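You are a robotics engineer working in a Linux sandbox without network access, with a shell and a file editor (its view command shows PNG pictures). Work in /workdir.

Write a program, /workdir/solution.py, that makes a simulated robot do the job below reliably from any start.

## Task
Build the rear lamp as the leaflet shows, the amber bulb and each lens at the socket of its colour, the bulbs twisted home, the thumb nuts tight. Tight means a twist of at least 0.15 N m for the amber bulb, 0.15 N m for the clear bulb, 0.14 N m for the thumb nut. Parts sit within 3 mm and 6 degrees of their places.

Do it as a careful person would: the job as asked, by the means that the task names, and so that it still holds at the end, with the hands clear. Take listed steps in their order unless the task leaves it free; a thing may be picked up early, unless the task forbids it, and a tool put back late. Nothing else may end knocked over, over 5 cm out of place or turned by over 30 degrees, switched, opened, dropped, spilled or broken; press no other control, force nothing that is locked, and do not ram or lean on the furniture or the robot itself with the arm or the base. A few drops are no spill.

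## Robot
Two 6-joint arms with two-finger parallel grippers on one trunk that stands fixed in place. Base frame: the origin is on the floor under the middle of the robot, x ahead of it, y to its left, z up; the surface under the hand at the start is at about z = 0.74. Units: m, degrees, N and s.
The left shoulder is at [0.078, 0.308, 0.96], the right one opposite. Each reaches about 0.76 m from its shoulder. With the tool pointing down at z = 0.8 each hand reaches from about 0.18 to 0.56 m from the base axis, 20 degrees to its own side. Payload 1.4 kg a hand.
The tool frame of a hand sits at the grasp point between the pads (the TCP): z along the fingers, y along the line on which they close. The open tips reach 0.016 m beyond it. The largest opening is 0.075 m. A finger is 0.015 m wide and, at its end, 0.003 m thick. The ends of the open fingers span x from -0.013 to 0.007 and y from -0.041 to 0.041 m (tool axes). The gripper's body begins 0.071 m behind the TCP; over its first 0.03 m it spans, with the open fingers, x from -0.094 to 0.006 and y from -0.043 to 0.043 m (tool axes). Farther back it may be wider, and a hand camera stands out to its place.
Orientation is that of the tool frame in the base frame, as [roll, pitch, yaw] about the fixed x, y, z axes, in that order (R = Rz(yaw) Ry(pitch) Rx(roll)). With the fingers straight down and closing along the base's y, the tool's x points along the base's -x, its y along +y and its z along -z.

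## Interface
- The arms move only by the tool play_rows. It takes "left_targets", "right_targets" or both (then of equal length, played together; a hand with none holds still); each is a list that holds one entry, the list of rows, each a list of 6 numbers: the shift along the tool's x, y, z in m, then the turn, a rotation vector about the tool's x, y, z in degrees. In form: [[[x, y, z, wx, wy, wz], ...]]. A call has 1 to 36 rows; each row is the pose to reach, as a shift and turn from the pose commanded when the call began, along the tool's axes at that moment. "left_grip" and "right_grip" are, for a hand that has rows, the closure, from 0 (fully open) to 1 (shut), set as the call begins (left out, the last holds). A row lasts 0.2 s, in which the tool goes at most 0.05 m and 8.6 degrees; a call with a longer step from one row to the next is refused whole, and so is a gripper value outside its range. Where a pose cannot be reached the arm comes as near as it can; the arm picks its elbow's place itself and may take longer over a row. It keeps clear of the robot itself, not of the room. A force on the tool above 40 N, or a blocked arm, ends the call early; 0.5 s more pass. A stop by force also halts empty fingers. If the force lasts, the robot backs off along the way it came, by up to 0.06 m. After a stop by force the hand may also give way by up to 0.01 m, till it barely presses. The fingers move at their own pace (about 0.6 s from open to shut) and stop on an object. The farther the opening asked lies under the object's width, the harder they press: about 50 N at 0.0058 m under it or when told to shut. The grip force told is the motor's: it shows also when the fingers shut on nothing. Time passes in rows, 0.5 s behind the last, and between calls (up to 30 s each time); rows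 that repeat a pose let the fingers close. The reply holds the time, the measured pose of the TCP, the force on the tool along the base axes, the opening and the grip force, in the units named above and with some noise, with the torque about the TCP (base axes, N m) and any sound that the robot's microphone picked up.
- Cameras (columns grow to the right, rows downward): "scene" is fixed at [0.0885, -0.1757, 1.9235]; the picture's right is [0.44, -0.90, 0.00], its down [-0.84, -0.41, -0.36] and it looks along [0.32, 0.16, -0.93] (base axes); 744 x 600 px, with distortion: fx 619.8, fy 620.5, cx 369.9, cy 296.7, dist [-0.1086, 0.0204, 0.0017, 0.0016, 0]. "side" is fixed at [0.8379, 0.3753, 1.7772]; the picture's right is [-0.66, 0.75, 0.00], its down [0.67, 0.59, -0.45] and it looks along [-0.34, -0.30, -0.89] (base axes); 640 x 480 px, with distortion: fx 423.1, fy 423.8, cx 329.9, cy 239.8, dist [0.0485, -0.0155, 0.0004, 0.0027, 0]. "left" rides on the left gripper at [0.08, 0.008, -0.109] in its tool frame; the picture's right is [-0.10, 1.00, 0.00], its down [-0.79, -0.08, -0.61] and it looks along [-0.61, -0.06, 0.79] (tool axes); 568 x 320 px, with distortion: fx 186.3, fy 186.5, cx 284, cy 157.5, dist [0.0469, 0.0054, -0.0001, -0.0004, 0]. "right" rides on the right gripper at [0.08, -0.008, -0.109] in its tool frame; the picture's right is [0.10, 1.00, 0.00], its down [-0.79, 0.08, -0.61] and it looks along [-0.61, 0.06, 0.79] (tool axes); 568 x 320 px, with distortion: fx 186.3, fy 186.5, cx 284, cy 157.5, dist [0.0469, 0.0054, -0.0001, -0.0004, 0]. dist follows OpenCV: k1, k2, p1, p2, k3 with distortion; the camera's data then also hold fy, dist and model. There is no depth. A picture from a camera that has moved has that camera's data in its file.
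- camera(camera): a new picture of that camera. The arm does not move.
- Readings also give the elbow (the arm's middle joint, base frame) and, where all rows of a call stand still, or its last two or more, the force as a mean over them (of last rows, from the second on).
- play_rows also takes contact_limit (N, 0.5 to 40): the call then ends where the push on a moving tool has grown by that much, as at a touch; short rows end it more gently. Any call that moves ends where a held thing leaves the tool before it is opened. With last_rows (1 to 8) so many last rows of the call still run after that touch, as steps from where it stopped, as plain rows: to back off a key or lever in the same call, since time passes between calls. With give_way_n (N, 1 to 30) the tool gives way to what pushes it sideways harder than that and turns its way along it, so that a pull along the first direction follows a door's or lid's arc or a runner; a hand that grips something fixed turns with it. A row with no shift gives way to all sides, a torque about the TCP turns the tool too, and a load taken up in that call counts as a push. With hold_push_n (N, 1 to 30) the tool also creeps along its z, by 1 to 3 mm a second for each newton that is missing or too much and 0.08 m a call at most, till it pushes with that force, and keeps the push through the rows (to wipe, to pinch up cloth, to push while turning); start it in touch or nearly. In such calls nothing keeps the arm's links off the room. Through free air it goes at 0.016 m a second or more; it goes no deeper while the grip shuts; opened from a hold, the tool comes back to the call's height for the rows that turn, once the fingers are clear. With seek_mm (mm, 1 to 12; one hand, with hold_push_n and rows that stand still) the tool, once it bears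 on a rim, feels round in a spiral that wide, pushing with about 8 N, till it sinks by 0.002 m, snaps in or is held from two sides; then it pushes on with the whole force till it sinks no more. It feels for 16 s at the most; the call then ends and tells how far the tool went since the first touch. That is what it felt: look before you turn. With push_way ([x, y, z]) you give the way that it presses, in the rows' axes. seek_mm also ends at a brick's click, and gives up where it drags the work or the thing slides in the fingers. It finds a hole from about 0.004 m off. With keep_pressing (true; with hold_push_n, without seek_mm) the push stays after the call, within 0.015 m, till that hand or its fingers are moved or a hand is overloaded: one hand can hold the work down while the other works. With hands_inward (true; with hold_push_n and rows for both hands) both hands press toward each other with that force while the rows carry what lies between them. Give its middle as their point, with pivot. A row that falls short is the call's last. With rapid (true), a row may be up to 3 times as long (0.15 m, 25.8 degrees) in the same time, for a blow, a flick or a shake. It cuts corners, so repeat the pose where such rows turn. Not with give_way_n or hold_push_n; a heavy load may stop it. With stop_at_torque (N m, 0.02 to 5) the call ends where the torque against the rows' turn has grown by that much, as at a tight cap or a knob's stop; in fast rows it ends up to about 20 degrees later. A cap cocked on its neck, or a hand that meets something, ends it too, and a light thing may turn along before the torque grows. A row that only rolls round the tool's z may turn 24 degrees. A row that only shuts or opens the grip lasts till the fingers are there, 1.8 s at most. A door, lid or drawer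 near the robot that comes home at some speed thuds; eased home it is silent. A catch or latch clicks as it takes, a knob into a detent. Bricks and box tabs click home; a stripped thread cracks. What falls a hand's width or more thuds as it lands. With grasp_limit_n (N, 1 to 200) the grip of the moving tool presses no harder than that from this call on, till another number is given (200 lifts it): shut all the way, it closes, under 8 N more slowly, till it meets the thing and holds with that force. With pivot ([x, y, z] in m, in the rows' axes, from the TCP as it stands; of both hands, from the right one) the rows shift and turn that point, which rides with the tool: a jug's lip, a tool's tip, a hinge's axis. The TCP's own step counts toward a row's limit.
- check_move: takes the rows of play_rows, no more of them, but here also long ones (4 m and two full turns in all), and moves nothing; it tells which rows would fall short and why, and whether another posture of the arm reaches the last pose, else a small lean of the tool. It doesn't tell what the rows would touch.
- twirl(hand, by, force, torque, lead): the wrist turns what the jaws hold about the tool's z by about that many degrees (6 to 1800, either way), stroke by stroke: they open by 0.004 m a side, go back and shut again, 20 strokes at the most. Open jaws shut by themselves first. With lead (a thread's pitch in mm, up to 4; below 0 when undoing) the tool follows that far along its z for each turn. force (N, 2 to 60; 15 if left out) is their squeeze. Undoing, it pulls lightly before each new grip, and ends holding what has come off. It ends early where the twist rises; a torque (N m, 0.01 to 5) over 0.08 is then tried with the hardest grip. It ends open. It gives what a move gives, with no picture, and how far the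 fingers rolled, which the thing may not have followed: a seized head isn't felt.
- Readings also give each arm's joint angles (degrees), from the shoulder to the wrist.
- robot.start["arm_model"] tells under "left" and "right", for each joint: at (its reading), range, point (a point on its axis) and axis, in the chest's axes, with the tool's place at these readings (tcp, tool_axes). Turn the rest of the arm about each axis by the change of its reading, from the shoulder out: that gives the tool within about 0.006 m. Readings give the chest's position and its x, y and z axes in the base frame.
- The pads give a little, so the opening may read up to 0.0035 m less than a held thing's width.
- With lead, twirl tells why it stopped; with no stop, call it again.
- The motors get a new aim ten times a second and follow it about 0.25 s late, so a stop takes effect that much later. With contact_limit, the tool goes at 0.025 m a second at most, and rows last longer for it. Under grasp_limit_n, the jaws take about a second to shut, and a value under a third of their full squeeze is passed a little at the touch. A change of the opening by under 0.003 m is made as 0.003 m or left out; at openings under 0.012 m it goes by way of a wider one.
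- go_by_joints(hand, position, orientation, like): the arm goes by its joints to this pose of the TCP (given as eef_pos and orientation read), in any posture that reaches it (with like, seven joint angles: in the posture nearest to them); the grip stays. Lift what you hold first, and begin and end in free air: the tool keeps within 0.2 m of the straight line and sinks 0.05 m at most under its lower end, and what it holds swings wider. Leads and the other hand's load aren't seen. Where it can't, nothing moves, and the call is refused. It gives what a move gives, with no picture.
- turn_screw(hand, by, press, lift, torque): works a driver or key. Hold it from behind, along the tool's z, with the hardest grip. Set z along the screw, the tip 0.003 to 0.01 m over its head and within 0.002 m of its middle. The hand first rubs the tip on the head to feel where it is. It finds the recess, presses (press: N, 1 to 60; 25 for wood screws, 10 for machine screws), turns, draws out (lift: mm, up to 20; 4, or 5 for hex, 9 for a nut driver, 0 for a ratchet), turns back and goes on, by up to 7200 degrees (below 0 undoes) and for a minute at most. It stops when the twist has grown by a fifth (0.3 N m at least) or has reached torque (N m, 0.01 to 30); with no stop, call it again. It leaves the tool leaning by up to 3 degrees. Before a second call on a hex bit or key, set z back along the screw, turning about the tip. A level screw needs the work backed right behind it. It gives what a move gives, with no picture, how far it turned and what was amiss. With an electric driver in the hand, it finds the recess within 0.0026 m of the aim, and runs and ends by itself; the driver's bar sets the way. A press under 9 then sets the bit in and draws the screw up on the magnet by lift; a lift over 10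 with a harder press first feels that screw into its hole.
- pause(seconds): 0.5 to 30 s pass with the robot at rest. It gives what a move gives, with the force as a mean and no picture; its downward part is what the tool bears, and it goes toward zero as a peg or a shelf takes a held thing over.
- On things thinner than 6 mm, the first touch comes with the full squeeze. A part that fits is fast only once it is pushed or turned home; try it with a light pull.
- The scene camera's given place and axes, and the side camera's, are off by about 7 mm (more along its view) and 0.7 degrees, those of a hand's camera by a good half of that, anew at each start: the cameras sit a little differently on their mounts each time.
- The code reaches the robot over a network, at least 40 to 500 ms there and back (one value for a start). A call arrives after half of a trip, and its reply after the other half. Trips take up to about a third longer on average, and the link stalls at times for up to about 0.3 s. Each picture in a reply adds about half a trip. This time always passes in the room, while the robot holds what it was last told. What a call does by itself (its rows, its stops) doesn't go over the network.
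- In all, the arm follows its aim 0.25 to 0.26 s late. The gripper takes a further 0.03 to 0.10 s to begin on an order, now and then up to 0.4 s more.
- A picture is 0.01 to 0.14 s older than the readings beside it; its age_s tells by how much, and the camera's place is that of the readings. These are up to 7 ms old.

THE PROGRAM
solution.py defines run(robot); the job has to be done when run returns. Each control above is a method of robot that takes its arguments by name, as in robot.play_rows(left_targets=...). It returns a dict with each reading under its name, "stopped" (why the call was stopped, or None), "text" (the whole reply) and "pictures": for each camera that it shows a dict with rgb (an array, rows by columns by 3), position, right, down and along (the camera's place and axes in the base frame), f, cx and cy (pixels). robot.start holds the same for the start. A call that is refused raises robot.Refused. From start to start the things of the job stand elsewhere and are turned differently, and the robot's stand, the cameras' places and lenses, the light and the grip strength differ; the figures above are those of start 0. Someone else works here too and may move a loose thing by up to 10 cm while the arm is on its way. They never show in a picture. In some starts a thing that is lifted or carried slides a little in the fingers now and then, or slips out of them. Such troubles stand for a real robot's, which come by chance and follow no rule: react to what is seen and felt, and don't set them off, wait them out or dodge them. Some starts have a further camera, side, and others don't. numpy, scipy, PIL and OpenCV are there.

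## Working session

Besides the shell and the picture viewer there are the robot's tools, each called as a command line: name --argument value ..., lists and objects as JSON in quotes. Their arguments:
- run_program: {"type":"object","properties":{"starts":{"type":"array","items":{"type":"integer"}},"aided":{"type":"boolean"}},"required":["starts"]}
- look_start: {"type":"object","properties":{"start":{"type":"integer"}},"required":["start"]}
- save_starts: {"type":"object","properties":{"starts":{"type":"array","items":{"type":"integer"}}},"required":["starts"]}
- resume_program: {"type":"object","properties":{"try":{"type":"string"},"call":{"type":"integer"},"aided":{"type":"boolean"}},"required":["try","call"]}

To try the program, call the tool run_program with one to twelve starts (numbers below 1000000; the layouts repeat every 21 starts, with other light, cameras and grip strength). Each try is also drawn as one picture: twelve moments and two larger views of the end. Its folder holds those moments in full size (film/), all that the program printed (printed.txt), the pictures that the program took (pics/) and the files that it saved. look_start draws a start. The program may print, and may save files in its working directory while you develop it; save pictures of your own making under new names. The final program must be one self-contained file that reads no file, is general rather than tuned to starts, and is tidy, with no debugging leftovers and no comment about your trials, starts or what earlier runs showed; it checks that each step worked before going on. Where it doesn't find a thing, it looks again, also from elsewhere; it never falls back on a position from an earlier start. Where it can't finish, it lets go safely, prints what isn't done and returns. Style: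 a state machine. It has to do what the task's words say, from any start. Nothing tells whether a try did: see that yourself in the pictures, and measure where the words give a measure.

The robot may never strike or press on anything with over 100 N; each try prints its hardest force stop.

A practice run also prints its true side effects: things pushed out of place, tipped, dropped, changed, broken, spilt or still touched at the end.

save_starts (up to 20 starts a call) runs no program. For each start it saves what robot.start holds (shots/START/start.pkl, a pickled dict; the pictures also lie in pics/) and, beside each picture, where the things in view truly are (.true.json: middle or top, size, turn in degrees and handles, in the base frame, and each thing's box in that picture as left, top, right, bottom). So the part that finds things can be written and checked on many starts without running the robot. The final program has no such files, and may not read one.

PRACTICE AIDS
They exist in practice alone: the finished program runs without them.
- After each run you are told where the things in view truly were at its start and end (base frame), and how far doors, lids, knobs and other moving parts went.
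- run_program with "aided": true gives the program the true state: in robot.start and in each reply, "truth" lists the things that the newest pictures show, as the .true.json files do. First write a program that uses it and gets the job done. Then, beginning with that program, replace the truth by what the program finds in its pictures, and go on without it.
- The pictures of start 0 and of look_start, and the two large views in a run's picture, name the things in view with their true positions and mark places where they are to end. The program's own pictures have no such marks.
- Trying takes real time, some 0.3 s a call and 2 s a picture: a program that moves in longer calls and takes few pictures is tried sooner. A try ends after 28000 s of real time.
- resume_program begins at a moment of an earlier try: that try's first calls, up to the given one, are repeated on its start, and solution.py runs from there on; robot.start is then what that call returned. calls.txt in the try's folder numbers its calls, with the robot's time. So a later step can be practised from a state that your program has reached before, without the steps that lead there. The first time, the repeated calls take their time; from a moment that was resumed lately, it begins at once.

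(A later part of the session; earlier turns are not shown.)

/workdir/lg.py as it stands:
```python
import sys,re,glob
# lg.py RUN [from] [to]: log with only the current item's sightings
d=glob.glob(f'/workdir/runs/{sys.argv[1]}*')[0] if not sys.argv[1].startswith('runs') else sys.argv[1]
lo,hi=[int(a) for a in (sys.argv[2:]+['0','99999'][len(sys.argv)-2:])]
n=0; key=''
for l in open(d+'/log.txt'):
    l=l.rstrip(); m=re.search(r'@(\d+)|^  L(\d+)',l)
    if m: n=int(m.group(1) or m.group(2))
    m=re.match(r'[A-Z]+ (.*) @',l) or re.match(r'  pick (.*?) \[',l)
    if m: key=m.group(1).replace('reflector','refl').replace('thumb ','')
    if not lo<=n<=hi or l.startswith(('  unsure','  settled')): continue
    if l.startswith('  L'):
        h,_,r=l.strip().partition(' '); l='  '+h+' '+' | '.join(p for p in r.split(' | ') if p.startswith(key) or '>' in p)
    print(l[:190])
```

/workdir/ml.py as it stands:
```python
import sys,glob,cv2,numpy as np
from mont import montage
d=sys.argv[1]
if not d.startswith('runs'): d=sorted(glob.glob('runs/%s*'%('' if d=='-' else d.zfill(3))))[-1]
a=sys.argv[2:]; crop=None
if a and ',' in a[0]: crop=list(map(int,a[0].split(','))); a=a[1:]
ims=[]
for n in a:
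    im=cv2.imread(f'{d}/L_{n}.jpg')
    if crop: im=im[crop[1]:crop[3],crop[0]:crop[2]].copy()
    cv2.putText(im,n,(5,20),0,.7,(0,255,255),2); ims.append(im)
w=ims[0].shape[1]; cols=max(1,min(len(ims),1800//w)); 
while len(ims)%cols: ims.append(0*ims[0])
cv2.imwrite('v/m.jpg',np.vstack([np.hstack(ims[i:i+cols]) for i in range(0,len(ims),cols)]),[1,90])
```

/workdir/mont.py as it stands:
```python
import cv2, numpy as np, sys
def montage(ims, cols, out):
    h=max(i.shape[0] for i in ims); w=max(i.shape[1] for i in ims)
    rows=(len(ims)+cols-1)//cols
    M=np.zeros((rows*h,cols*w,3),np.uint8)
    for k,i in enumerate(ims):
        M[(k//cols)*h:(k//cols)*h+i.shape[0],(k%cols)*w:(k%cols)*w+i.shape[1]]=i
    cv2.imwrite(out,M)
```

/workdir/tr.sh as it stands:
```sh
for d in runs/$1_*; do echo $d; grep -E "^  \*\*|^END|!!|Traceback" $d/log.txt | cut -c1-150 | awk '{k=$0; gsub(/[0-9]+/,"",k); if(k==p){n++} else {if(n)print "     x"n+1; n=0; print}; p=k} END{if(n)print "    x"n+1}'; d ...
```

run_program --starts '[83,77,54,99,71,72,65,53,68,60,76,58]' --aided true

```text
start 83: the program ran to its end; ended at 1606 s after 803 calls; force stops 0; side effects: none; picture: runs/084_start83/film.png
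truly, at the start (base frame, m): lamp housing middle [0.472, -0.044, 0.764], turned -88.0 degrees; reflector bowl middle [0.715, 0.013, 0.756], turned -91.0 degrees; amber lens middle [0.527, -0.492, 0.759], turned 176.0 degrees; reflector bowl middle [0.586, 0.097, 0.756], turned 7.0 degrees; red lens middle [0.581, -0.182, 0.759], turned 3.0 degrees; reflector bowl middle [0.63, -0.066, 0.756], turned -108.0 degrees; clear lens middle [0.516, -0.37, 0.759], turned -9.0 degrees; blue seal middle [0.679, 0.323, 0.758], turned -92.0 degrees; chrome bezel middle [0.686, -0.306, 0.76], turned -85.0 degrees; amber bulb middle [0.427, 0.236, 0.751], turned 82.0 degrees; clear bulb middle [0.41, 0.149, 0.751], turned -180.0 degrees; clear bulb middle [0.513, 0.424, 0.751], turned -131.0 degrees; thumb nut middle [0.503, -0.287, 0.747], turned -81.0 degrees; thumb nut middle [0.447, -0.339, 0.747], turned 154.0 degrees; bulb block middle [0.483, 0.276, 0.748], turned -90.0 degrees; reflector block middle [0.578, 0.306, 0.747], turned -90.0 degrees
truly, at the end (base frame, m): lamp housing middle [0.475, -0.043, 0.764], turned -89.0 degrees; reflector bowl middle [0.466, 0.032, 0.764], turned -92.0 degrees; amber lens middle [0.466, 0.032, 0.791], turned -122.0 degrees; reflector bowl middle [0.468, -0.042, 0.764], turned -9.0 degrees; red lens middle [0.468, -0.042, 0.791], turned 30.0 degrees; reflector bowl middle [0.47, -0.116, 0.764], turned -130.0 degrees; clear lens middle [0.471, -0.116, 0.791], turned -17.0 degrees; blue seal middle [0.468, -0.042, 0.771], turned -89.0 degrees; chrome bezel middle [0.469, -0.042, 0.779], turned -89.0 degrees; amber bulb middle [0.466, 0.031, 0.777], turned 120.0 degrees; clear bulb middle [0.469, -0.117, 0.777], turned -164.0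 degrees; clear bulb middle [0.468, -0.043, 0.777], turned 106.0 degrees; thumb nut middle [0.465, 0.095, 0.789], turned -49.0 degrees; thumb nut middle [0.471, -0.181, 0.789], turned 115.0 degrees
The lamp is built.
setbacks 0

start 77: the program ran to its end; ended at 1884 s after 921 calls; force stops 0; side effects: none; picture: runs/084_start77/film.png
truly, at the start (base frame, m): lamp housing middle [0.575, -0.014, 0.764], turned -90.0 degrees; reflector bowl middle [0.453, 0.475, 0.756], turned 128.0 degrees; amber lens middle [0.513, -0.51, 0.759], turned 3.0 degrees; reflector bowl middle [0.531, 0.336, 0.764], turned -83.0 degrees; red lens middle [0.44, -0.117, 0.759], turned -26.0 degrees; reflector bowl middle [0.701, -0.015, 0.756], turned -122.0 degrees; clear lens middle [0.548, -0.348, 0.759], turned 28.0 degrees; blue seal middle [0.697, 0.346, 0.758], turned -63.0 degrees; chrome bezel middle [0.668, -0.385, 0.76], turned -87.0 degrees; amber bulb middle [0.378, 0.235, 0.751], turned -53.0 degrees; clear bulb middle [0.435, 0.021, 0.751], turned 159.0 degrees; clear bulb middle [0.367, 0.351, 0.751], turned -45.0 degrees; thumb nut middle [0.388, -0.271, 0.747], turned 120.0 degrees; thumb nut middle [0.445, -0.452, 0.747], turned -158.0 degrees; bulb block middle [0.433, 0.276, 0.748], turned -90.0 degrees; reflector block middle [0.53, 0.299, 0.747], turned -98.0 degrees
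truly, at the end (base frame, m): lamp housing middle [0.447, -0.096, 0.764], turned -75.0 degrees; reflector bowl middle [0.421, -0.026, 0.764], turned 31.0 degrees; amber lens middle [0.421, -0.026, 0.791], turned 61.0 degrees; reflector bowl middle [0.44, -0.098, 0.764], turned -141.0 degrees; red lens middle [0.44, -0.098, 0.791], turned -25.0 degrees; reflector bowl middle [0.46, -0.17, 0.764], turned -103.0 degrees; clear lens middle [0.46, -0.169, 0.791], turned 12.0 degrees; blue seal middle [0.44, -0.098, 0.771], turned -75.0 degrees; chrome bezel middle [0.441, -0.097, 0.779], turned -75.0 degrees; amber bulb middle [0.42, -0.026, 0.777], turned 100.0 degrees; clear bulb middle [0.46, -0.169, 0.777], turned -149.0 degrees; clear bulb middle [0.44, -0.098, 0.777], turned 88.0 degrees; thumb nut middle [0.477, -0.231, 0.789], turned 84.0 degrees; thumb nut middle [0.403, 0.035, 0.789], turned -63.0 degrees
The lamp is built.
setbacks 1

start 54: the program ran to its end; ended at 2258 s after 1022 calls; force stops 0; side effects: none; picture: runs/084_start54/film.png
truly, at the start (base frame, m): lamp housing middle [0.606, -0.104, 0.764], turned -173.0 degrees; reflector bowl middle [0.45, 0.501, 0.756], turned -88.0 degrees; amber lens middle [0.545, -0.444, 0.759], turned -135.0 degrees; reflector bowl middle [0.701, 0.019, 0.756], turned -122.0 degrees; red lens middle [0.578, -0.244, 0.759], turned -90.0 degrees; reflector bowl middle [0.543, 0.096, 0.756], turned -83.0 degrees; clear lens middle [0.468, -0.316, 0.759], turned -89.0 degrees; blue seal middle [0.696, 0.322, 0.758], turned -98.0 degrees; chrome bezel middle [0.706, -0.386, 0.76], turned -97.0 degrees; amber bulb middle [0.418, 0.225, 0.751], turned -179.0 degrees; clear bulb middle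 [0.45, 0.136, 0.751], turned 97.0 degrees; clear bulb middle [0.425, 0.307, 0.751], turned 73.0 degrees; thumb nut middle [0.561, -0.312, 0.747], turned 140.0 degrees; thumb nut middle [0.422, -0.432, 0.747], turned 2.0 degrees; bulb block middle [0.483, 0.276, 0.748], turned -90.0 degrees; reflector block middle [0.578, 0.306, 0.747], turned -90.0 degrees
truly, at the end (base frame, m): lamp housing middle [0.455, -0.092, 0.764], turned -90.0 degrees; reflector bowl middle [0.448, -0.018, 0.764], turned -162.0 degrees; amber lens middle [0.447, -0.018, 0.791], turned -85.0 degrees; reflector bowl middle [0.448, -0.166, 0.764], turned 171.0 degrees; red lens middle [0.448, -0.092, 0.791], turned -46.0 degrees; reflector bowl middle [0.448, -0.092, 0.764], turned -110.0 degrees; clear lens middle [0.449, -0.165, 0.791], turned -28.0 degrees; blue seal middle [0.448, -0.091, 0.771], turned -90.0 degrees; chrome bezel middle [0.448, -0.092, 0.779], turned -90.0 degrees; amber bulb middle [0.448, -0.018, 0.777], turned 106.0 degrees; clear bulb middle [0.449, -0.166, 0.777], turned 166.0 degrees; clear bulb middle [0.448, -0.092, 0.777], turned 75.0 degrees; thumb nut middle [0.447, 0.046, 0.789], turned 130.0 degrees; thumb nut middle [0.449, -0.23, 0.789], turned 10.0 degrees
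The lamp is built.
setbacks 3

start 99: the program ran to its end; ended at 1262 s after 552 calls; force stops 0; side effects: none; picture: runs/084_start99/film.png
truly, at the start (base frame, m): lamp housing middle [0.463, 0.107, 0.764], turned 117.0 degrees; reflector bowl middle [0.513, 0.578, 0.76], turned -85.0 degrees; amber lens middle [0.484, -0.357, 0.759], turned -118.0 degrees; reflector bowl middle [0.486, 0.442, 0.76], turned -107.0 degrees; red lens middle [0.478, -0.131, 0.759], turned -121.0 degrees; reflector bowl middle [0.661, 0.042, 0.756], turned -123.0 degrees; clear lens middle [0.538, -0.251, 0.759], turned 165.0 degrees; blue seal middle [0.668, 0.393, 0.758], turned -102.0 degrees; chrome bezel middle [0.671, -0.201, 0.76], turned -94.0 degrees; amber bulb middle [0.433, 0.376, 0.769], turned -90.0 degrees; clear bulb middle [0.373, 0.369, 0.751], turned -29.0 degrees; clear bulb middle [0.383, 0.451, 0.751], turned 48.0 degrees; thumb nut middle [0.396, -0.113, 0.747], turned -129.0 degrees; thumb nut middle [0.384, -0.16, 0.747], turned 89.0 degrees; bulb block middle [0.433, 0.376, 0.748], turned -90.0 degrees; reflector block middle [0.538, 0.439, 0.747], turned -95.0 degrees
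truly, at the end (base frame, m): lamp housing middle [0.416, 0.069, 0.764], turned 96.0 degrees; reflector bowl middle [0.513, 0.578, 0.76], turned -85.0 degrees; amber lens middle [0.484, -0.357, 0.759], turned -118.0 degrees; reflector bowl middle [0.416, 0.143, 0.764], turned 141.0 degrees; red lens middle [0.478, -0.131, 0.759], turned -121.0 degrees; reflector bowl middle [0.424, 0.07, 0.764], turned -169.0 degrees; clear lens middle [0.538, -0.251, 0.759], turned 165.0 degrees; blue seal middle [0.668, 0.393, 0.758], turned -102.0 degrees; chrome bezel middle [0.671, -0.201, 0.76], turned -94.0 degrees; amber bulb middle [0.431, 0.378, 0.769], turned -99.0 degrees; clear bulb middle [0.373, 0.369, 0.751], turned -29.0 degrees; clear bulb middle [0.383, 0.451, 0.751], turned 48.0 degrees; thumb nut middle [0.396, -0.113, 0.747], turned -129.0 degrees; thumb nut middle [0.384, -0.16, 0.747], turned 89.0 degrees; bulb block middle [0.431, 0.379, 0.748], turned -90.0 degrees; reflector block middle [0.538, 0.439, 0.747], turned -95.0 degrees
setbacks 15

start 71: the program ran to its end; ended at 1489 s after 818 calls; force stops 0; side effects: none; picture: runs/084_start71/film.png
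truly, at the start (base frame, m): lamp housing middle [0.454, -0.03, 0.764], turned 34.0 degrees; reflector bowl middle [0.698, 0.28, 0.756], turned 114.0 degrees; amber lens middle [0.456, -0.45, 0.759], turned -179.0 degrees; reflector bowl middle [0.48, 0.3, 0.764], turned -88.0 degrees; red lens middle [0.481, -0.248, 0.759], turned 154.0 degrees; reflector bowl middle [0.332, 0.337, 0.756], turned 37.0 degrees; clear lens middle [0.45, -0.355, 0.759], turned -77.0 degrees; blue seal middle [0.585, 0.369, 0.758], turned -85.0 degrees; chrome bezel middle [0.605, -0.386, 0.76], turned -92.0 degrees; amber bulb middle [0.325, 0.154, 0.751], turned 91.0 degrees; clear bulb middle [0.408, 0.172, 0.751], turned 20.0 degrees; clear bulb middle [0.408, 0.363, 0.769], turned -87.0 degrees; thumb nut middle [0.361, -0.19, 0.747], turned 123.0 degrees; thumb nut middle [0.348, -0.441, 0.747], turned -50.0 degrees; bulb block middle [0.411, 0.305, 0.748], turned -87.0 degrees; reflector block middle [0.48, 0.3, 0.747], turned -88.0 degrees
truly, at the end (base frame, m): lamp housing middle [0.41, 0.007, 0.764], turned 50.0 degrees; reflector bowl middle [0.368, -0.055, 0.764], turned 55.0 degrees; amber lens middle [0.368, -0.055, 0.791], turned -128.0 degrees; reflector bowl middle [0.415, 0.002, 0.764], turned -100.0 degrees; red lens middle [0.415, 0.002, 0.791], turned -124.0 degrees; reflector bowl middle [0.462, 0.059, 0.764], turned 32.0 degrees; clear lens middle [0.462, 0.059, 0.791], turned -5.0 degrees; blue seal middle [0.415, 0.002, 0.771], turned -129.0 degrees; chrome bezel middle [0.415, 0.001, 0.779], turned -130.0 degrees; amber bulb middle [0.369, -0.055, 0.777], turned -164.0 degrees; clear bulb middle [0.463, 0.059, 0.777], turned 46.0 degrees; clear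 bulb middle [0.416, 0.002, 0.777], turned 63.0 degrees; thumb nut middle [0.504, 0.109, 0.789], turned 141.0 degrees; thumb nut middle [0.328, -0.104, 0.789], turned -32.0 degrees
The lamp is built.
setbacks 0

start 72: the program ran to its end; ended at 1671 s after 848 calls; force stops 0; side effects: none; picture: runs/084_start72/film.png
truly, at the start (base frame, m): lamp housing middle [0.581, 0.001, 0.764], turned -93.0 degrees; reflector bowl middle [0.588, 0.503, 0.756], turned -58.0 degrees; amber lens middle [0.485, -0.482, 0.759], turned 52.0 degrees; reflector bowl middle [0.459, 0.037, 0.756], turned 105.0 degrees; red lens middle [0.579, -0.24, 0.759], turned -80.0 degrees; reflector bowl middle [0.725, 0.129, 0.756], turned 21.0 degrees; clear lens middle [0.545, -0.365, 0.759], turned -118.0 degrees; blue seal middle [0.71, 0.34, 0.758], turned -96.0 degrees; chrome bezel middle [0.73, -0.377, 0.76], turned -94.0 degrees; amber bulb middle [0.417, 0.343, 0.751], turned -117.0 degrees; clear bulb middle [0.459, 0.12, 0.751], turned -177.0 degrees; clear bulb middle [0.487, 0.445, 0.751], turned -49.0 degrees; thumb nut middle [0.438, -0.185, 0.747], turned 118.0 degrees; thumb nut middle [0.437, -0.255, 0.747], turned 46.0 degrees; bulb block middle [0.483, 0.276, 0.748], turned -90.0 degrees; reflector block middle [0.578, 0.306, 0.747], turned -90.0 degrees
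truly, at the end (base frame, m): lamp housing middle [0.443, 0.019, 0.764], turned -87.0 degrees; reflector bowl middle [0.436, 0.019, 0.764], turned -108.0 degrees; amber lens middle [0.432, 0.093, 0.791], turned 121.0 degrees; reflector bowl middle [0.431, 0.093, 0.764], turned 60.0 degrees; red lens middle [0.437, 0.019, 0.791], turned -26.0 degrees; reflector bowl middle [0.44, -0.055, 0.764], turned -53.0 degrees; clear lens middle [0.441, -0.055, 0.791], turned -85.0 degrees; blue seal middle [0.436, 0.019, 0.771], turned -87.0 degrees; chrome bezel middle [0.437, 0.018, 0.779], turned -87.0 degrees; amber bulb middle [0.432, 0.093, 0.777], turned 128.0 degrees; clear bulb middle [0.436, 0.019, 0.777], turned 108.0 degrees; clear bulb middle [0.44, -0.055, 0.777], turned 99.0 degrees; thumb nut middle [0.428, 0.157, 0.789], turned 50.0 degrees; thumb nut middle [0.444, -0.119, 0.789], turned 103.0 degrees
The lamp is built.
setbacks 0

start 65: the program ran to its end; ended at 1897 s after 855 calls; force stops 0; side effects: none; picture: runs/084_start65/film.png
truly, at the start (base frame, m): lamp housing middle [0.592, -0.046, 0.764], turned -25.0 degrees; reflector bowl middle [0.425, 0.377, 0.756], turned -1.0 degrees; amber lens middle [0.536, -0.542, 0.759], turned -12.0 degrees; reflector bowl middle [0.509, 0.118, 0.756], turned -58.0 degrees; red lens middle [0.582, -0.202, 0.759], turned -90.0 degrees; reflector bowl middle [0.71, 0.105, 0.756], turned 1.0 degrees; clear lens middle [0.583, -0.346, 0.759], turned -95.0 degrees; blue seal middle [0.73, 0.322, 0.758], turned -63.0 degrees; chrome bezel middle [0.696, -0.328, 0.76], turned -97.0 degrees; amber bulb middle [0.498, 0.272, 0.769], turned -85.0 degrees; clear bulb middle [0.436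, 0.246, 0.751], turned -111.0 degrees; clear bulb middle [0.467, 0.465, 0.751], turned 114.0 degrees; thumb nut middle [0.463, -0.23, 0.747], turned -34.0 degrees; thumb nut middle [0.414, -0.321, 0.747], turned -170.0 degrees; bulb block middle [0.498, 0.272, 0.748], turned -85.0 degrees; reflector block middle [0.578, 0.306, 0.747], turned -90.0 degrees
truly, at the end (base frame, m): lamp housing middle [0.445, -0.003, 0.764], turned -86.0 degrees; reflector bowl middle [0.433, 0.071, 0.764], turned -58.0 degrees; amber lens middle [0.433, 0.071, 0.791], turned 53.0 degrees; reflector bowl middle [0.438, -0.003, 0.764], turned -104.0 degrees; red lens middle [0.438, -0.003, 0.791], turned -67.0 degrees; reflector bowl middle [0.443, -0.077, 0.764], turned -89.0 degrees; clear lens middle [0.444, -0.077, 0.791], turned -79.0 degrees; blue seal middle [0.438, -0.003, 0.771], turned -86.0 degrees; chrome bezel middle [0.438, -0.003, 0.779], turned -86.0 degrees; amber bulb middle [0.433, 0.071, 0.777], turned 140.0 degrees; clear bulb middle [0.438, -0.003, 0.777], turned 109.0 degrees; clear bulb middle [0.443, -0.077, 0.777], turned 101.0 degrees; thumb nut middle [0.428, 0.134, 0.789], turned -11.0 degrees; thumb nut middle [0.447, -0.141, 0.789], turned 179.0 degrees
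The lamp is built.
setbacks 6

start 53: the program ran to its end; ended at 1785 s after 878 calls; force stops 0; side effects: none; picture: runs/084_start53/film.png
truly, at the start (base frame, m): lamp housing middle [0.585, 0.055, 0.764], turned 9.0 degrees; reflector bowl middle [0.549, 0.421, 0.76], turned -104.0 degrees; amber lens middle [0.57, -0.362, 0.759], turned -87.0 degrees; reflector bowl middle [0.578, 0.302, 0.764], turned 99.0 degrees; red lens middle [0.525, -0.108, 0.759], turned 121.0 degrees; reflector bowl middle [0.509, 0.603, 0.756], turned 109.0 degrees; clear lens middle [0.557, -0.264, 0.759], turned 93.0 degrees; blue seal middle [0.698, 0.437, 0.758], turned -93.0 degrees; chrome bezel middle [0.673, -0.275, 0.76], turned -91.0 degrees; amber bulb middle [0.406, 0.312, 0.751], turned 64.0 degrees; clear bulb middle [0.533, 0.177, 0.751], turned -57.0 degrees; clear bulb middle [0.416, 0.431, 0.751], turned 25.0 degrees; thumb nut middle [0.546, -0.185, 0.747], turned -3.0 degrees; thumb nut middle [0.429, -0.274, 0.747], turned 66.0 degrees; bulb block middle [0.483, 0.376, 0.748], turned -90.0 degrees; reflector block middle [0.578, 0.346, 0.747], turned -99.0 degrees
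truly, at the end (base frame, m): lamp housing middle [0.428, 0.037, 0.764], turned 92.0 degrees; reflector bowl middle [0.433, 0.111, 0.764], turned -85.0 degrees; amber lens middle [0.438, -0.037, 0.791], turned -15.0 degrees; reflector bowl middle [0.435, 0.036, 0.764], turned 58.0 degrees; red lens middle [0.436, 0.036, 0.791], turned -167.0 degrees; reflector bowl middle [0.438, -0.037, 0.764], turned 33.0 degrees; clear lens middle [0.434, 0.111, 0.791], turned 154.0 degrees; blue seal middle [0.436, 0.036, 0.771], turned -88.0 degrees; chrome bezel middle [0.436, 0.037, 0.779], turned -88.0 degrees; amber bulb middle [0.437, -0.037, 0.777], turned 81.0 degrees; clear bulb middle [0.433, 0.111, 0.777], turned 117.0 degrees; clear bulb middle [0.435, 0.037, 0.777], turned 117.0 degrees; thumb nut middle [0.431, 0.175, 0.789], turned -147.0 degrees; thumb nut middle [0.439, -0.101, 0.789], turned 39.0 degrees
The lamp is built.
setbacks 1

start 68: the program ran to its end; ended at 1714 s after 882 calls; force stops 0; side effects: none; picture: runs/084_start68/film.png
truly, at the start (base frame, m): lamp housing middle [0.561, -0.042, 0.764], turned -148.0 degrees; reflector bowl middle [0.564, 0.414, 0.756], turned -112.0 degrees; amber lens middle [0.462, -0.534, 0.759], turned -139.0 degrees; reflector bowl middle [0.465, 0.425, 0.756], turned 161.0 degrees; red lens middle [0.432, -0.276, 0.759], turned 1.0 degrees; reflector bowl middle [0.588, 0.16, 0.764], turned -151.0 degrees; clear lens middle [0.548, -0.26, 0.759], turned -97.0 degrees; blue seal middle [0.771, 0.267, 0.758], turned -116.0 degrees; chrome bezel middle [0.665, -0.382, 0.76], turned -85.0 degrees; amber bulb middle [0.367, 0.244, 0.751], turned 101.0 degrees; clear bulb middle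 [0.363, 0.176, 0.751], turned 93.0 degrees; clear bulb middle [0.456, 0.273, 0.769], turned -99.0 degrees; thumb nut middle [0.435, -0.364, 0.747], turned -122.0 degrees; thumb nut middle [0.506, -0.365, 0.747], turned -41.0 degrees; bulb block middle [0.447, 0.216, 0.748], turned -99.0 degrees; reflector block middle [0.566, 0.273, 0.747], turned -85.0 degrees
truly, at the end (base frame, m): lamp housing middle [0.413, -0.074, 0.764], turned -92.0 degrees; reflector bowl middle [0.407, -0.074, 0.764], turned -177.0 degrees; amber lens middle [0.41, 0.0, 0.791], turned -42.0 degrees; reflector bowl middle [0.409, 0.0, 0.764], turned 99.0 degrees; red lens middle [0.407, -0.075, 0.791], turned 7.0 degrees; reflector bowl middle [0.404, -0.148, 0.764], turned 151.0 degrees; clear lens middle [0.404, -0.148, 0.791], turned -129.0 degrees; blue seal middle [0.407, -0.074, 0.771], turned -92.0 degrees; chrome bezel middle [0.406, -0.074, 0.779], turned -92.0 degrees; amber bulb middle [0.409, 0.0, 0.777], turned 93.0 degrees; clear bulb middle [0.404, -0.148, 0.777], turned 83.0 degrees; clear bulb middle [0.406, -0.074, 0.777], turned 99.0 degrees; thumb nut middle [0.411, 0.064, 0.789], turned 10.0 degrees; thumb nut middle [0.402, -0.212, 0.789], turned -52.0 degrees
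The lamp is built.
setbacks 1

start 60: the program ran to its end; ended at 1598 s after 806 calls; force stops 0; side effects: none; picture: runs/084_start60/film.png
truly, at the start (base frame, m): lamp housing middle [0.579, 0.083, 0.764], turned -125.0 degrees; reflector bowl middle [0.557, 0.44, 0.764], turned 59.0 degrees; amber lens middle [0.446, -0.355, 0.759], turned 157.0 degrees; reflector bowl middle [0.559, 0.608, 0.756], turned 121.0 degrees; red lens middle [0.524, -0.15, 0.759], turned -74.0 degrees; reflector bowl middle [0.569, 0.323, 0.764], turned 9.0 degrees; clear lens middle [0.537, -0.248, 0.759], turned -92.0 degrees; blue seal middle [0.668, 0.44, 0.758], turned -92.0 degrees; chrome bezel middle [0.68, -0.281, 0.76], turned -76.0 degrees; amber bulb middle [0.379, 0.437, 0.751], turned -55.0 degrees; clear bulb middle [0.386, 0.342, 0.751], turned 91.0 degrees; clear bulb middle [0.379, 0.521, 0.751], turned 117.0 degrees; thumb nut middle [0.432, -0.103, 0.747], turned -102.0 degrees; thumb nut middle [0.404, -0.155, 0.747], turned 28.0 degrees; bulb block middle [0.433, 0.376, 0.748], turned -90.0 degrees; reflector block middle [0.548, 0.387, 0.747], turned -86.0 degrees
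truly, at the end (base frame, m): lamp housing middle [0.448, 0.101, 0.764], turned -108.0 degrees; reflector bowl middle [0.42, 0.033, 0.764], turned 12.0 degrees; amber lens middle [0.464, 0.173, 0.791], turned -150.0 degrees; reflector bowl middle [0.441, 0.103, 0.764], turned 58.0 degrees; red lens middle [0.442, 0.103, 0.791], turned -36.0 degrees; reflector bowl middle [0.464, 0.173, 0.764], turned -8.0 degrees; clear lens middle [0.42, 0.033, 0.791], turned -29.0 degrees; blue seal middle [0.441, 0.103, 0.771], turned -108.0 degrees; chrome bezel middle [0.442, 0.103, 0.779], turned -108.0 degrees; amber bulb middle [0.464, 0.174, 0.777], turned -33.0 degrees; clear bulb middle [0.442, 0.104, 0.777], turned 176.0 degrees; clear bulb middle [0.419, 0.033, 0.777], turned -32.0 degrees; thumb nut middle [0.399, -0.028, 0.789], turned -122.0 degrees; thumb nut middle [0.484, 0.235, 0.789], turned 48.0 degrees
The lamp is built.
setbacks 0

start 76: the program ran to its end; ended at 1615 s after 855 calls; force stops 0; side effects: none; picture: runs/084_start76/film.png
truly, at the start (base frame, m): lamp housing middle [0.513, 0.175, 0.764], turned -179.0 degrees; reflector bowl middle [0.477, 0.399, 0.764], turned 70.0 degrees; amber lens middle [0.426, -0.369, 0.759], turned -73.0 degrees; reflector bowl middle [0.388, 0.558, 0.756], turned 80.0 degrees; red lens middle [0.459, -0.042, 0.759], turned -63.0 degrees; reflector bowl middle [0.542, 0.06, 0.756], turned -5.0 degrees; clear lens middle [0.46, -0.227, 0.759], turned -86.0 degrees; blue seal middle [0.592, 0.439, 0.758], turned -91.0 degrees; chrome bezel middle [0.665, -0.278, 0.76], turned -111.0 degrees; amber bulb middle [0.29, 0.346, 0.749], turned 123.0 degrees; clear bulb middle [0.309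, 0.237, 0.751], turned -95.0 degrees; clear bulb middle [0.32, 0.434, 0.751], turned -65.0 degrees; thumb nut middle [0.365, -0.116, 0.747], turned 112.0 degrees; thumb nut middle [0.395, -0.286, 0.747], turned 179.0 degrees; bulb block middle [0.383, 0.376, 0.748], turned -90.0 degrees; reflector block middle [0.5, 0.443, 0.747], turned -91.0 degrees
truly, at the end (base frame, m): lamp housing middle [0.428, 0.116, 0.764], turned -150.0 degrees; reflector bowl middle [0.425, 0.121, 0.764], turned 19.0 degrees; amber lens middle [0.489, 0.158, 0.791], turned 26.0 degrees; reflector bowl middle [0.361, 0.084, 0.764], turned 2.0 degrees; red lens middle [0.425, 0.121, 0.791], turned -73.0 degrees; reflector bowl middle [0.489, 0.159, 0.764], turned 1.0 degrees; clear lens middle [0.361, 0.083, 0.791], turned -86.0 degrees; blue seal middle [0.425, 0.122, 0.771], turned -150.0 degrees; chrome bezel middle [0.424, 0.121, 0.779], turned 30.0 degrees; amber bulb middle [0.488, 0.159, 0.777], turned -16.0 degrees; clear bulb middle [0.36, 0.084, 0.777], turned 55.0 degrees; clear bulb middle [0.424, 0.122, 0.777], turned -25.0 degrees; thumb nut middle [0.543, 0.191, 0.789], turned 124.0 degrees; thumb nut middle [0.305, 0.052, 0.789], turned -140.0 degrees; bulb block middle [0.383, 0.376, 0.748], turned -90.0 degrees
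The lamp is built.
setbacks 0

start 58: the program ran to its end; ended at 1668 s after 846 calls; force stops 0; side effects: none; picture: runs/084_start58/film.png
truly, at the start (base frame, m): lamp housing middle [0.639, -0.003, 0.764], turned -91.0 degrees; reflector bowl middle [0.488, 0.406, 0.756], turned 115.0 degrees; amber lens middle [0.512, -0.443, 0.759], turned 21.0 degrees; reflector bowl middle [0.469, -0.06, 0.756], turned 65.0 degrees; red lens middle [0.562, -0.248, 0.759], turned -4.0 degrees; reflector bowl middle [0.494, 0.105, 0.756], turned -169.0 degrees; clear lens middle [0.554, -0.341, 0.759], turned -94.0 degrees; blue seal middle [0.669, 0.328, 0.758], turned -92.0 degrees; chrome bezel middle [0.701, -0.388, 0.76], turned -96.0 degrees; amber bulb middle [0.491, 0.253, 0.769], turned -92.0 degrees; clear bulb middle [0.424, 0.181, 0.751], turned 140.0 degrees; clear bulb middle [0.42, 0.303, 0.751], turned 139.0 degrees; thumb nut middle [0.547, -0.149, 0.747], turned -106.0 degrees; thumb nut middle [0.486, -0.254, 0.747], turned 125.0 degrees; bulb block middle [0.491, 0.253, 0.748], turned -92.0 degrees; reflector block middle [0.578, 0.306, 0.747], turned -90.0 degrees
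truly, at the end (base frame, m): lamp housing middle [0.453, -0.022, 0.764], turned -96.0 degrees; reflector bowl middle [0.438, -0.095, 0.764], turned 50.0 degrees; amber lens middle [0.454, 0.052, 0.791], turned 84.0 degrees; reflector bowl middle [0.446, -0.021, 0.764], turned 77.0 degrees; red lens middle [0.446, -0.022, 0.791], turned 42.0 degrees; reflector bowl middle [0.454, 0.052, 0.764], turned -175.0 degrees; clear lens middle [0.439, -0.096, 0.791], turned -81.0 degrees; blue seal middle [0.445, -0.022, 0.771], turned -96.0 degrees; chrome bezel middle [0.446, -0.022, 0.779], turned -96.0 degrees; amber bulb middle [0.454, 0.052, 0.777], turned 112.0 degrees; clear bulb middle [0.446, -0.021, 0.777], turned 109.0 degrees; thumb nut middle [0.432, -0.159, 0.789], turned 117.0 degrees; thumb nut middle [0.46, 0.116, 0.789], turned 141.0 degrees
The lamp is built.
setbacks 1
```

```bash
cd /workdir; cp -r src src_v9; sh tr.sh 084 | cut -c1-170
```

```text
runs/084_start53
  ** fetch: the thumb nut is not where it was
  ** The lamp is built.
END END calls 878 t 1785.3 real 1651 cpu 107 setbacks 1
runs/084_start54
  ** fetch: the reflector is not where it was
  ** fetch: the thumb nut is not where it was
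  ** fit: the thumb nut does not go in
  ** The lamp is built.
END END calls 1022 t 2257.8 real 2130 cpu 153 setbacks 3
runs/084_start58
  ** haul: the reflector is not where it was
  ** The lamp is built.
END END calls 846 t 1667.7 real 1660 cpu 136 setbacks 1
runs/084_start60
  ** The lamp is built.
END END calls 806 t 1597.4 real 1612 cpu 122 setbacks 0
runs/084_start65
  ** fetch: the reflector is not where it was
  ** fit: the left arm stopped: stopped in row 24 (left hand): the held thing left the tool; the commanded pose is now the measured one
  ** fetch: there is no way to bring the seal to its seat
  ** The lamp is built.
END END calls 855 t 1896.8 real 1780 cpu 136 setbacks 6
runs/084_start68
  ** fetch: the reflector is not where it was
  ** The lamp is built.
END END calls 882 t 1713.5 real 1630 cpu 136 setbacks 1
runs/084_start71
  ** The lamp is built.
END END calls 818 t 1488.8 real 1563 cpu 115 setbacks 0
runs/084_start72
  ** The lamp is built.
END END calls 848 t 1671.1 real 1618 cpu 115 setbacks 0
runs/084_start76
  ** The lamp is built.
END END calls 855 t 1614.8 real 1609 cpu 131 setbacks 0
runs/084_start77
  ** fit: the thumb nut does not go in
  ** The lamp is built.
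END END calls 921 t 1883.9 real 1875 cpu 136 setbacks 1
runs/084_start83
  ** The lamp is built.
END END calls 803 t 1605.8 real 1666 cpu 118 setbacks 0
runs/084_start99
  ** fetch: the reflector is not where it was
     x4
  ** fetch: the reflector cannot be gripped where it seems to be
  ** fetch: the grip on the reflector is 0 mm wide
     x4
  ** fetch: the reflector cannot be gripped where it seems to be
  ** fetch: the reflector is not where it was
     x2
  ** fetch: the grip on the reflector is 0 mm wide
  ** fetch: the reflector is not where it was
  ** fetch: the reflector cannot be gripped where it seems to be
END RECOVER calls 552 t 1261.7 real 1279 cpu 484 setbacks 15
```

```bash
cd /workdir && python3 lg.py runs/084_start99 0 330 | grep -v "^  settled\|^  stir\|seated\|astray" | cut -c1-200 | head -150
```

```text
START  @0 t0
CALIBRATE  @6 t10
  survey scene [ 344. -498.  696.] leaflet  | housing e[13,6,0] | seal e[14,7,0] | bezel e[11,9,0] | reflector block  | bulb block  | red lens e[8,13,0] | amber lens e[6,19,0] | clear lens e
  L10 housing 0.99/230e[6,1,0]
  L12 housing 0.97/376e[4,1,0]
  L14 seal 1.00/485e[4,2,0]
  L16 seal 1.00/365e[3,2,0]
  L20 housing 0.93/301e[2,2,0]
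  L22 housing 0.93/323e[2,2,0]
  L24 bezel 0.86/387e[1,0,0]
  L26 bezel 0.87/337e[2,0,0]
  survey scene [ 334. -508.  688.] leaflet  | housing e[2,0,0] | seal e[4,0,0] | bezel e[2,0,0] | reflector block  | bulb block  | red lens e[-2,6,0] | amber lens e[-4,11,0] | clear lens e[-
SURVEY  @28 t54
INSPECT housing @28 t54
  L31 housing 0.97/248e[2,0,0]
INSPECT amber bulb @31 t60
  L33 amber bulb 0.80>0.83/63e[4,4,0]t0/2
INSPECT reflector @33 t62
  L35 refl 0.19>0.65/67e[-101,-69,1]t62/60
INSPECT reflector @35 t70
  L37 refl 0.43>0.66/231e[3,3,1]t62/60
INSPECT clear bulb @37 t75
  L39 clear bulb? 0.50>0.54/74e[144,133,0]t82/82
  L41 clear bulb? 0.42>0.45/73e[144,133,0]t82/82
  L43 clear bulb? 0.45>0.56/76e[144,133,0]t82/82
SURVEY clear bulb @43 t93
  survey scene [ 334. -504.  688.] leaflet  | seal e[5,2,0] | bezel e[1,3,0] | reflector block  | bulb block  | red lens e[-2,8,0] | amber lens e[-4,13,0] | clear lens e[-4,-2,0] | reflector
  survey side [ 334. -504.  688.] leaflet  | seal e[5,2,0] | bezel e[1,3,0] | reflector block  | bulb block  | red lens e[-2,8,0] | amber lens e[-4,13,0] | clear lens e[-4,-2,0] | reflector 
  survey left [ 334. -504.  688.] leaflet  | seal e[5,2,0] | bezel e[1,3,0] | reflector block e[5,3,-3] | bulb block e[2,6,0] | red lens e[-2,8,0] | amber lens e[-4,13,0] | clear lens e[-4,-
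INSPECT clear bulb @50 t107
  L52 clear bulb? 0.40>0.53/80e[171,137,0]t82/82
  L54 clear bulb? 0.20>0.47/81e[171,137,0]t82/82
  L56 clear bulb? 0.44>0.51/87e[170,137,0]t82/82
SURVEY clear bulb @56 t120
  survey scene [ 334. -504.  688.] leaflet  | seal e[4,2,0] | bezel e[1,3,0] | reflector block  | bulb block  | red lens e[-2,8,0] | amber lens e[-4,14,0] | clear lens e[-4,-2,0] | reflector
  survey side [ 334. -504.  688.] leaflet  | seal e[4,2,0] | bezel e[1,3,0] | reflector block  | bulb block  | red lens e[-2,8,0] | amber lens e[-4,14,0] | clear lens e[-4,-2,0] | reflector 
  survey left [ 334. -504.  688.] leaflet  | seal e[4,2,0] | bezel e[1,3,0] | reflector block e[5,3,-3] | bulb block e[2,6,0] | red lens e[-2,8,0] | amber lens e[-4,14,0] | clear lens e[-4,-
  survey left [ 334. -504.  688.] leaflet  | seal e[4,2,0] | bezel e[1,3,0] | reflector block e[5,3,-3] | bulb block e[2,6,0] | red lens e[-2,8,0] | amber lens e[-4,14,0] | clear lens e[-4,-
INSPECT seal @66 t137
  L68 seal 1.00/520e[4,1,0]
INSPECT clear bulb @68 t140
  L70 clear bulb? 0.10>0.24/74e[339,-144,0]t82/82
  L72 clear bulb? 0.14>0.28/47e[340,-145,0]t82/82
  L74 clear bulb? 0.10>0.21/71e[340,-145,0]t82/82
SURVEY clear bulb @74 t152
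  survey scene [ 334. -504.  688.] leaflet  | bezel e[1,3,0] | reflector block  | bulb block  | red lens e[-2,8,0] | amber lens e[-4,14,0] | clear lens e[-4,-2,0] | reflector e[4,5,0] | thum
  survey side [ 334. -504.  688.] leaflet  | bezel e[1,3,0] | reflector block  | bulb block  | red lens e[-2,8,0] | amber lens e[-4,14,0] | clear lens e[-4,-2,0] | reflector e[4,5,0] | thumb
  survey left [ 334. -504.  688.] leaflet  | bezel e[1,3,0] | reflector block e[5,3,-3] | bulb block e[2,6,0] | red lens e[-2,8,0] | amber lens e[-4,14,0] | clear lens e[-4,-2,0] | reflector
  L84 
  survey left [ 334. -504.  688.] leaflet  | bezel e[1,3,0] | reflector block e[5,3,-3] | bulb block e[2,6,0] | red lens e[-2,8,0] | amber lens e[-4,13,0] | clear lens e[-4,-2,0] | reflector
INSPECT clear bulb @85 t172
  L87 clear bulb? 0.14>0.24/36e[347,-105,0]t82/82
  L89 clear bulb? 0.16>0.19/32e[347,-105,0]t82/82
  L91 clear bulb? 0.14>0.25/34e[144,133,0]t82/82
SURVEY clear bulb @91 t184
INSPECT reflector @91 t184
  L93 refl 0.64~0.65/160e[0,4,0]
INSPECT red lens @93 t188
  L97 red lens 0.90~0.90/121e[3,4,0]
INSPECT thumb nut @97 t204
  L99 nut 1.00/36e[1,4,0] | nut 1.00/36e[0,4,0]
INSPECT clear lens @99 t205
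  L101 clear lens 0.84>0.85/120e[2,3,0]
INSPECT amber lens @101 t208
  L103 amber lens 0.84~0.84/137e[-1,1,0]
INSPECT bezel @103 t210
  L105 bezel 0.82~0.85/332e[-2,1,0]
INSPECT clear bulb @105 t212
  L109 clear bulb? 0.48>0.61/68e[144,133,0]t82/82
  L111 clear bulb? 0.46~0.46/76e[144,133,0]t82/82
  L113 clear bulb? 0.49>0.52/77e[144,133,0]t82/82
SURVEY clear bulb @113 t237
  survey scene [ 332. -510.  686.] leaflet  | reflector block  | bulb block  | clear bulb LOST
  survey side [ 332. -510.  686.] leaflet  | reflector block  | bulb block  | clear bulb LOST
  survey left [ 332. -510.  686.] leaflet  | reflector block e[4,2,-3] | bulb block e[1,5,0] | clear bulb LOST
  L122 
  survey left [ 332. -510.  686.] leaflet  | reflector block e[4,2,-3] | bulb block e[1,5,0] | clear bulb e[387,-131,0]t82/82
INSPECT clear bulb @123 t254
  L125 clear bulb? 0.20>0.23/73e[387,-131,0]t82/82
  L127 clear bulb? 0.21>0.23/80e[387,-131,0]t82/82
  L129 clear bulb? 0.17>0.28/75e[387,-131,0]t82/82
SURVEY clear bulb @129 t266
  survey scene [ 332. -510.  686.] leaflet  | reflector block  | bulb block  | clear bulb LOST
  survey side [ 332. -510.  686.] leaflet  | reflector block  | bulb block  | clear bulb LOST
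  survey left [ 332. -510.  686.] leaflet  | reflector block e[4,2,-3] | bulb block e[1,5,0] | clear bulb LOST
  L138 
  survey left [ 332. -510.  686.] leaflet  | reflector block e[4,2,-3] | bulb block e[1,5,0] | clear bulb e[221,-39,0]t82/82
INSPECT clear bulb @139 t283
  L141 clear bulb? 0.17>0.28/69e[221,-39,0]t82/82
  L143 clear bulb? 0.09>0.29/71e[221,-39,0]t82/82
  L145 clear bulb? 0.21>0.34/59e[220,-39,0]t82/82
SURVEY clear bulb @145 t297
  survey scene [ 332. -510.  686.] leaflet  | reflector block  | bulb block  | clear bulb LOST
  survey side [ 332. -510.  686.] leaflet  | reflector block  | bulb block  | clear bulb LOST
  survey left [ 332. -510.  686.] leaflet  | reflector block e[3,1,-3] | bulb block e[1,5,0] | clear bulb LOST
  L154 
  survey left [ 332. -510.  686.] leaflet  | reflector block e[3,1,-3] | bulb block e[1,5,0] | clear bulb e[127,197,0]t82/82
INSPECT clear bulb @155 t315
  L157 clear bulb? 0.09>0.22/75e[127,197,0]t82/82
  L159 clear bulb? 0.12>0.30/78e[127,197,0]t82/82
  L161 clear bulb? 0.06>0.24/73e[144,133,0]t82/82
SURVEY clear bulb @161 t327
INSPECT clear bulb @161 t327
  L163 clear bulb? 0.51>0.55/76e[144,133,0]t82/82
  L165 clear bulb? 0.36>0.46/75e[144,133,0]t82/82
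  L167 clear bulb? 0.50>0.52/86e[144,133,0]t82/82
SURVEY clear bulb @167 t341
  survey scene [ 332. -510.  686.] leaflet  | reflector block  | bulb block  | clear bulb LOST
  survey side [ 332. -510.  686.] leaflet  | reflector block  | bulb block  | clear bulb LOST
  survey left [ 332. -510.  686.] leaflet  | reflector block e[3,1,-3] | bulb block e[1,5,0] | clear bulb LOST
  L176 
  survey left [ 332. -510.  686.] leaflet  | reflector block e[3,1,-3] | bulb block e[1,5,0] | clear bulb e[235,25,0]t82/82
INSPECT clear bulb @177 t357
  L179 clear bulb? 0.18>0.28/66e[235,25,0]t82/82
  L181 clear bulb? 0.14>0.30/74e[235,25,0]t82/82
  L183 clear bulb? 0.20>0.36/60e[235,25,0]t82/82
SURVEY clear bulb @183 t370
  survey scene [ 332. -510.  686.] leaflet  | reflector block  | bulb block  | clear bulb LOST
  survey side [ 332. -510.  686.] leaflet  | reflector block  | bulb block  | clear bulb LOST
  survey left [ 332. -510.  686.] leaflet  | reflector block e[3,1,-3] | bulb block e[1,5,0] | clear bulb LOST
  L192 
  survey left [ 332. -510.  686.] leaflet  | reflector block e[3,1,-3] | bulb block e[1,5,0] | clear bulb e[195,-41,0]t82/82
INSPECT clear bulb @193 t388
  L195 clear bulb? 0.16>0.22/70e[195,-41,0]t82/82
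  L197 clear bulb? 0.12>0.19/81e[195,-41,0]t82/82
  L199 clear bulb? 0.16>0.23/78e[195,-41,0]t82/82
SURVEY clear bulb @199 t407
  survey scene [ 332. -510.  686.] leaflet  | reflector block  | bulb block  | clear bulb LOST
  survey side [ 332. -510.  686.] leaflet  | reflector block  | bulb block  | clear bulb LOST
  survey left [ 332. -510.  686.] leaflet  | reflector block e[3,1,-3] | bulb block e[1,5,0] | clear bulb LOST
  L208 
  survey left [ 332. -510.  686.] leaflet  | reflector block e[3,1,-3] | bulb block e[1,5,0] | clear bulb e[221,-7,0]t82/82
INSPECT clear bulb @209 t427
  L211 clear bulb? 0.17>0.33/56e[221,-7,0]t82/82
  L213 clear bulb? 0.14>0.33/65e[221,-7,0]t82/82
  L215 clear bulb? 0.32>0.40/55e[144,133,0]t82/82
SURVEY clear bulb @215 t441
INSPECT clear bulb @215 t441
  L217 clear bulb? 0.51>0.54/71e[144,133,0]t82/82
  L219 clear bulb? 0.37>0.47/75e[144,133,0]t82/82
  L221 clear bulb? 0.52>0.53/87e[144,133,0]t82/82
SURVEY clear bulb @221 t457
  survey scene [ 332. -510.  686.] leaflet  | reflector block  | bulb block  | clear bulb LOST
  survey side [ 332. -510.  686.] leaflet  | reflector block  | bulb block  | clear bulb LOST
  survey left [ 332. -510.  686.] leaflet  | reflector block e[3,1,-3] | bulb block e[1,5,0] | clear bulb LOST
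  L230 
  survey left [ 332. -510.  686.] leaflet  | reflector block e[3,1,-3] | bulb block e[1,5,0] | clear bulb e[363,-73,0]t82/82
INSPECT clear bulb @231 t472
  L233 clear bulb? 0.04>0.24/65e[363,-73,0]t82/82
  L235 clear bulb? 0.05>0.17/63e[363,-73,0]t82/82
```

```bash
cd /workdir && grep -Ho "L[0-9]* .*refl[?]* [0-9.>~]*/[0-9]*e\[[-0-9,]*\]t[0-9]*/[4-9][0-9]" runs/0[678]*/log.txt | sed 's/runs.//; s/.log.txt//; s/L\([0-9]*\) .*refl/L\1 refl/' | awk '{split($3,a,"/"); l=a[2]+0; if (l<130) print}' | grep -v "refl?" | head -60; python3 ml.py runs/084_start99 35 37 39
```

```text
069_start15:L60 refl 0.24>0.73/55e[-57,-4,1]t62/63
069_start15:L155 refl 0.37>0.70/88e[-82,-153,1]t62/68
069_start15:L177 refl 0.59>0.69/90e[-82,-152,1]t62/67
069_start15:L179 refl 0.62~0.65/70e[-83,-152,0]t62/67
069_start15:L188 refl 0.62>0.66/72e[-91,-153,17]t62/65
069_start15:L191 refl 0.43>0.65/72e[-88,-160,17]t62/69
069_start15:L194 refl 0.54>0.74/82e[-82,-155,0]t62/69
069_start15:L197 refl 0.63~0.71/68e[-81,-155,0]t62/69
069_start15:L199 refl 0.60~0.63/67e[-83,-155,0]t62/69
069_start15:L207 refl 0.62>0.74/89e[-81,-160,0]t62/72
069_start15:L210 refl 0.63>0.72/93e[-90,-157,17]t62/68
069_start15:L213 refl 0.64~0.72/71e[-89,-156,18]t62/68
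069_start15:L215 refl 0.21>0.64/64e[-82,-157,0]t62/63
069_start15:L218 refl 0.68>0.76/100e[-89,-166,17]t62/68
069_start15:L221 refl 0.67~0.74/72e[-89,-166,17]t62/68
069_start15:L229 refl 0.40>0.72/93e[-86,-178,17]t62/72
069_start15:L232 refl 0.78>0.69/72e[-89,-178,17]t62/70
069_start15:L234 refl 0.24>0.67/83e[-92,-176,17]t62/62
069_start15:L237 refl 0.40>0.68/71e[-89,-179,16]t62/68
069_start15:L239 refl 0.70>0.74/86e[-82,-174,1]t62/68
069_start15:L242 refl 0.61>0.73/97e[-89,-170,17]t62/68
069_start15:L245 refl 0.68~0.72/70e[-89,-170,18]t62/68
069_start15:L247 refl 0.65>0.66/79e[-91,-175,17]t62/66
069_start15:L255 refl 0.71~0.73/67e[-91,-176,18]t62/65
069_start15:L258 refl 0.55>0.67/78e[-91,-165,16]t62/63
069_start15:L265 refl 0.33>0.73/91e[-86,-169,17]t62/71
069_start15:L268 refl 0.13>0.66/75e[-89,-179,16]t62/68
069_start15:L271 refl 0.68>0.76/98e[-91,-168,17]t62/65
069_start15:L274 refl 0.65~0.67/74e[-90,-168,17]t62/65
069_start15:L282 refl 0.33>0.70/81e[-81,-175,1]t62/72
069_start15:L285 refl 0.60~0.71/68e[-82,-174,1]t62/71
069_start15:L287 refl 0.58>0.61/90e[-90,-172,17]t62/68
069_start15:L290 refl 0.70~0.73/65e[-91,-172,16]t62/67
069_start15:L296 refl 0.68>0.71/77e[-90,-165,17]t62/65
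069_start15:L299 refl 0.44>0.72/71e[-90,-174,18]t62/69
069_start15:L302 refl 0.71~0.71/68e[-90,-174,18]t62/69
069_start15:L304 refl 0.61>0.66/81e[-91,-174,17]t62/65
069_start15:L314 refl 0.68~0.78/66e[-91,-173,18]t62/65
069_start15:L317 refl 0.48>0.70/80e[-94,-161,19]t62/64
069_start15:L320 refl 0.39>0.76/97e[-89,-170,16]t62/68
069_start15:L323 refl 0.72>0.69/74e[-91,-166,16]t62/65
069_start15:L333 refl 0.70~0.71/67e[-90,-166,16]t62/65
069_start15:L336 refl 0.43>0.72/86e[-82,-173,0]t62/69
069_start15:L339 refl 0.64~0.69/69e[-82,-172,0]t62/69
069_start15:L341 refl 0.55>0.63/91e[-91,-171,17]t62/67
069_start15:L344 refl 0.41>0.72/72e[-88,-176,16]t62/72
069_start15:L346 refl 0.68~0.75/73e[-87,-176,17]t62/72
069_start15:L354 refl 0.59>0.69/70e[-90,-165,17]t62/66
069_start15:L357 refl 0.64~0.64/74e[-90,-166,16]t62/66
069_start15:L359 refl 0.19>0.64/81e[-92,-176,16]t62/63
069_start15:L366 refl 0.27>0.65/80e[-87,-180,17]t62/71
069_start15:L369 refl 0.65~0.68/68e[-88,-180,17]t62/71
069_start15:L371 refl 0.73~0.69/68e[-89,-180,18]t62/71
069_start15:L379 refl 0.09>0.65/67e[-93,-176,17]t62/62
069_start15:L386 refl 0.46>0.69/69e[-90,-165,16]t62/64
069_start15:L389 refl 0.49~0.59/76e[-92,-165,16]t62/64
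069_start15:L391 refl 0.16>0.67/92e[-95,-163,17]t62/57
069_start15:L400 refl 0.25>0.72/82e[-81,-159,1]t62/70
079_start50:L53 refl 0.28>0.75/72e[75,36,21]t0/56
079_start50:L164 refl 0.33>0.72/63e[-52,74,-3]t0/65
```

```bash
cd /workdir && grep -Ho "L[0-9]* .*refl[?]* [0-9.>~]*/[0-9]*e\[[-0-9,]*\]t[4-9][0-9]/[4-9][0-9]" runs/0[5678]*/log.txt | sed 's/runs.//; s/.log.txt//; s/L\([0-9]*\) .*refl/L\1 refl/' | grep "e\[-\?[0-9],-\?[0-9]," | awk '{split($3,a,"/"); l=a[2]+0; print l, $0}' | sort -n | head -24; python3 ml.py runs/084_start99 300,0,836,400 35 37 39
```

```text
92 084_start99:L195 refl? 0.53/92e[1,2,2]t62/61
99 084_start68:L231 refl 0.55>0.81/99e[-3,5,1]t55/54
100 084_start68:L233 refl 0.76/100e[-2,3,0]t63/62
109 084_start68:L225 refl 0.53~0.63/109e[-3,3,-1]t61/61
110 084_start68:L223 refl 0.47>0.73/110e[-3,3,-1]t61/60
125 084_start99:L181 refl? 0.50/125e[1,3,1]t62/61
129 084_start99:L183 refl 0.66/129e[1,2,2]t62/61
132 084_start99:L213 refl? 0.57/132e[1,2,2]t62/61
135 079_start78:L55 refl 0.65/135e[-5,7,2]t62/61
140 084_start68:L217 refl 0.35>0.55/140e[-7,5,0]t61/65
142 057_start15:L409 refl? 0.43>0.43/142e[2,1,0]t62/62
149 070_start36:L49 refl 0.32>0.62/149e[-6,9,0]t62/60
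157 074_start57:L59 refl 0.31>0.69/157e[-1,-4,1]t62/63
159 079_start78:L57 refl 0.24>0.63/159e[-5,7,1]t62/64
167 084_start99:L143 refl? 0.56/167e[2,3,1]t62/60
171 057_start15:L140 refl? 0.43/171e[-1,1,2]t62/61
171 057_start15:L142 refl? 0.49/171e[-1,1,2]t62/61
176 084_start99:L197 refl? 0.58/176e[1,2,2]t62/61
180 057_start15:L138 refl? 0.49/180e[-1,1,2]t62/61
190 057_start15:L405 refl? 0.35>0.49/190e[2,1,0]t62/62
204 057_start15:L413 refl? 0.44>0.51/204e[2,1,0]t62/62
213 079_start78:L53 refl 0.46>0.69/213e[-4,8,2]t62/60
215 074_start57:L57 refl 0.47>0.75/215e[-2,-4,1]t62/60
220 069_start15:L86 refl 0.53~0.54/220e[-1,2,0]t62/62
```

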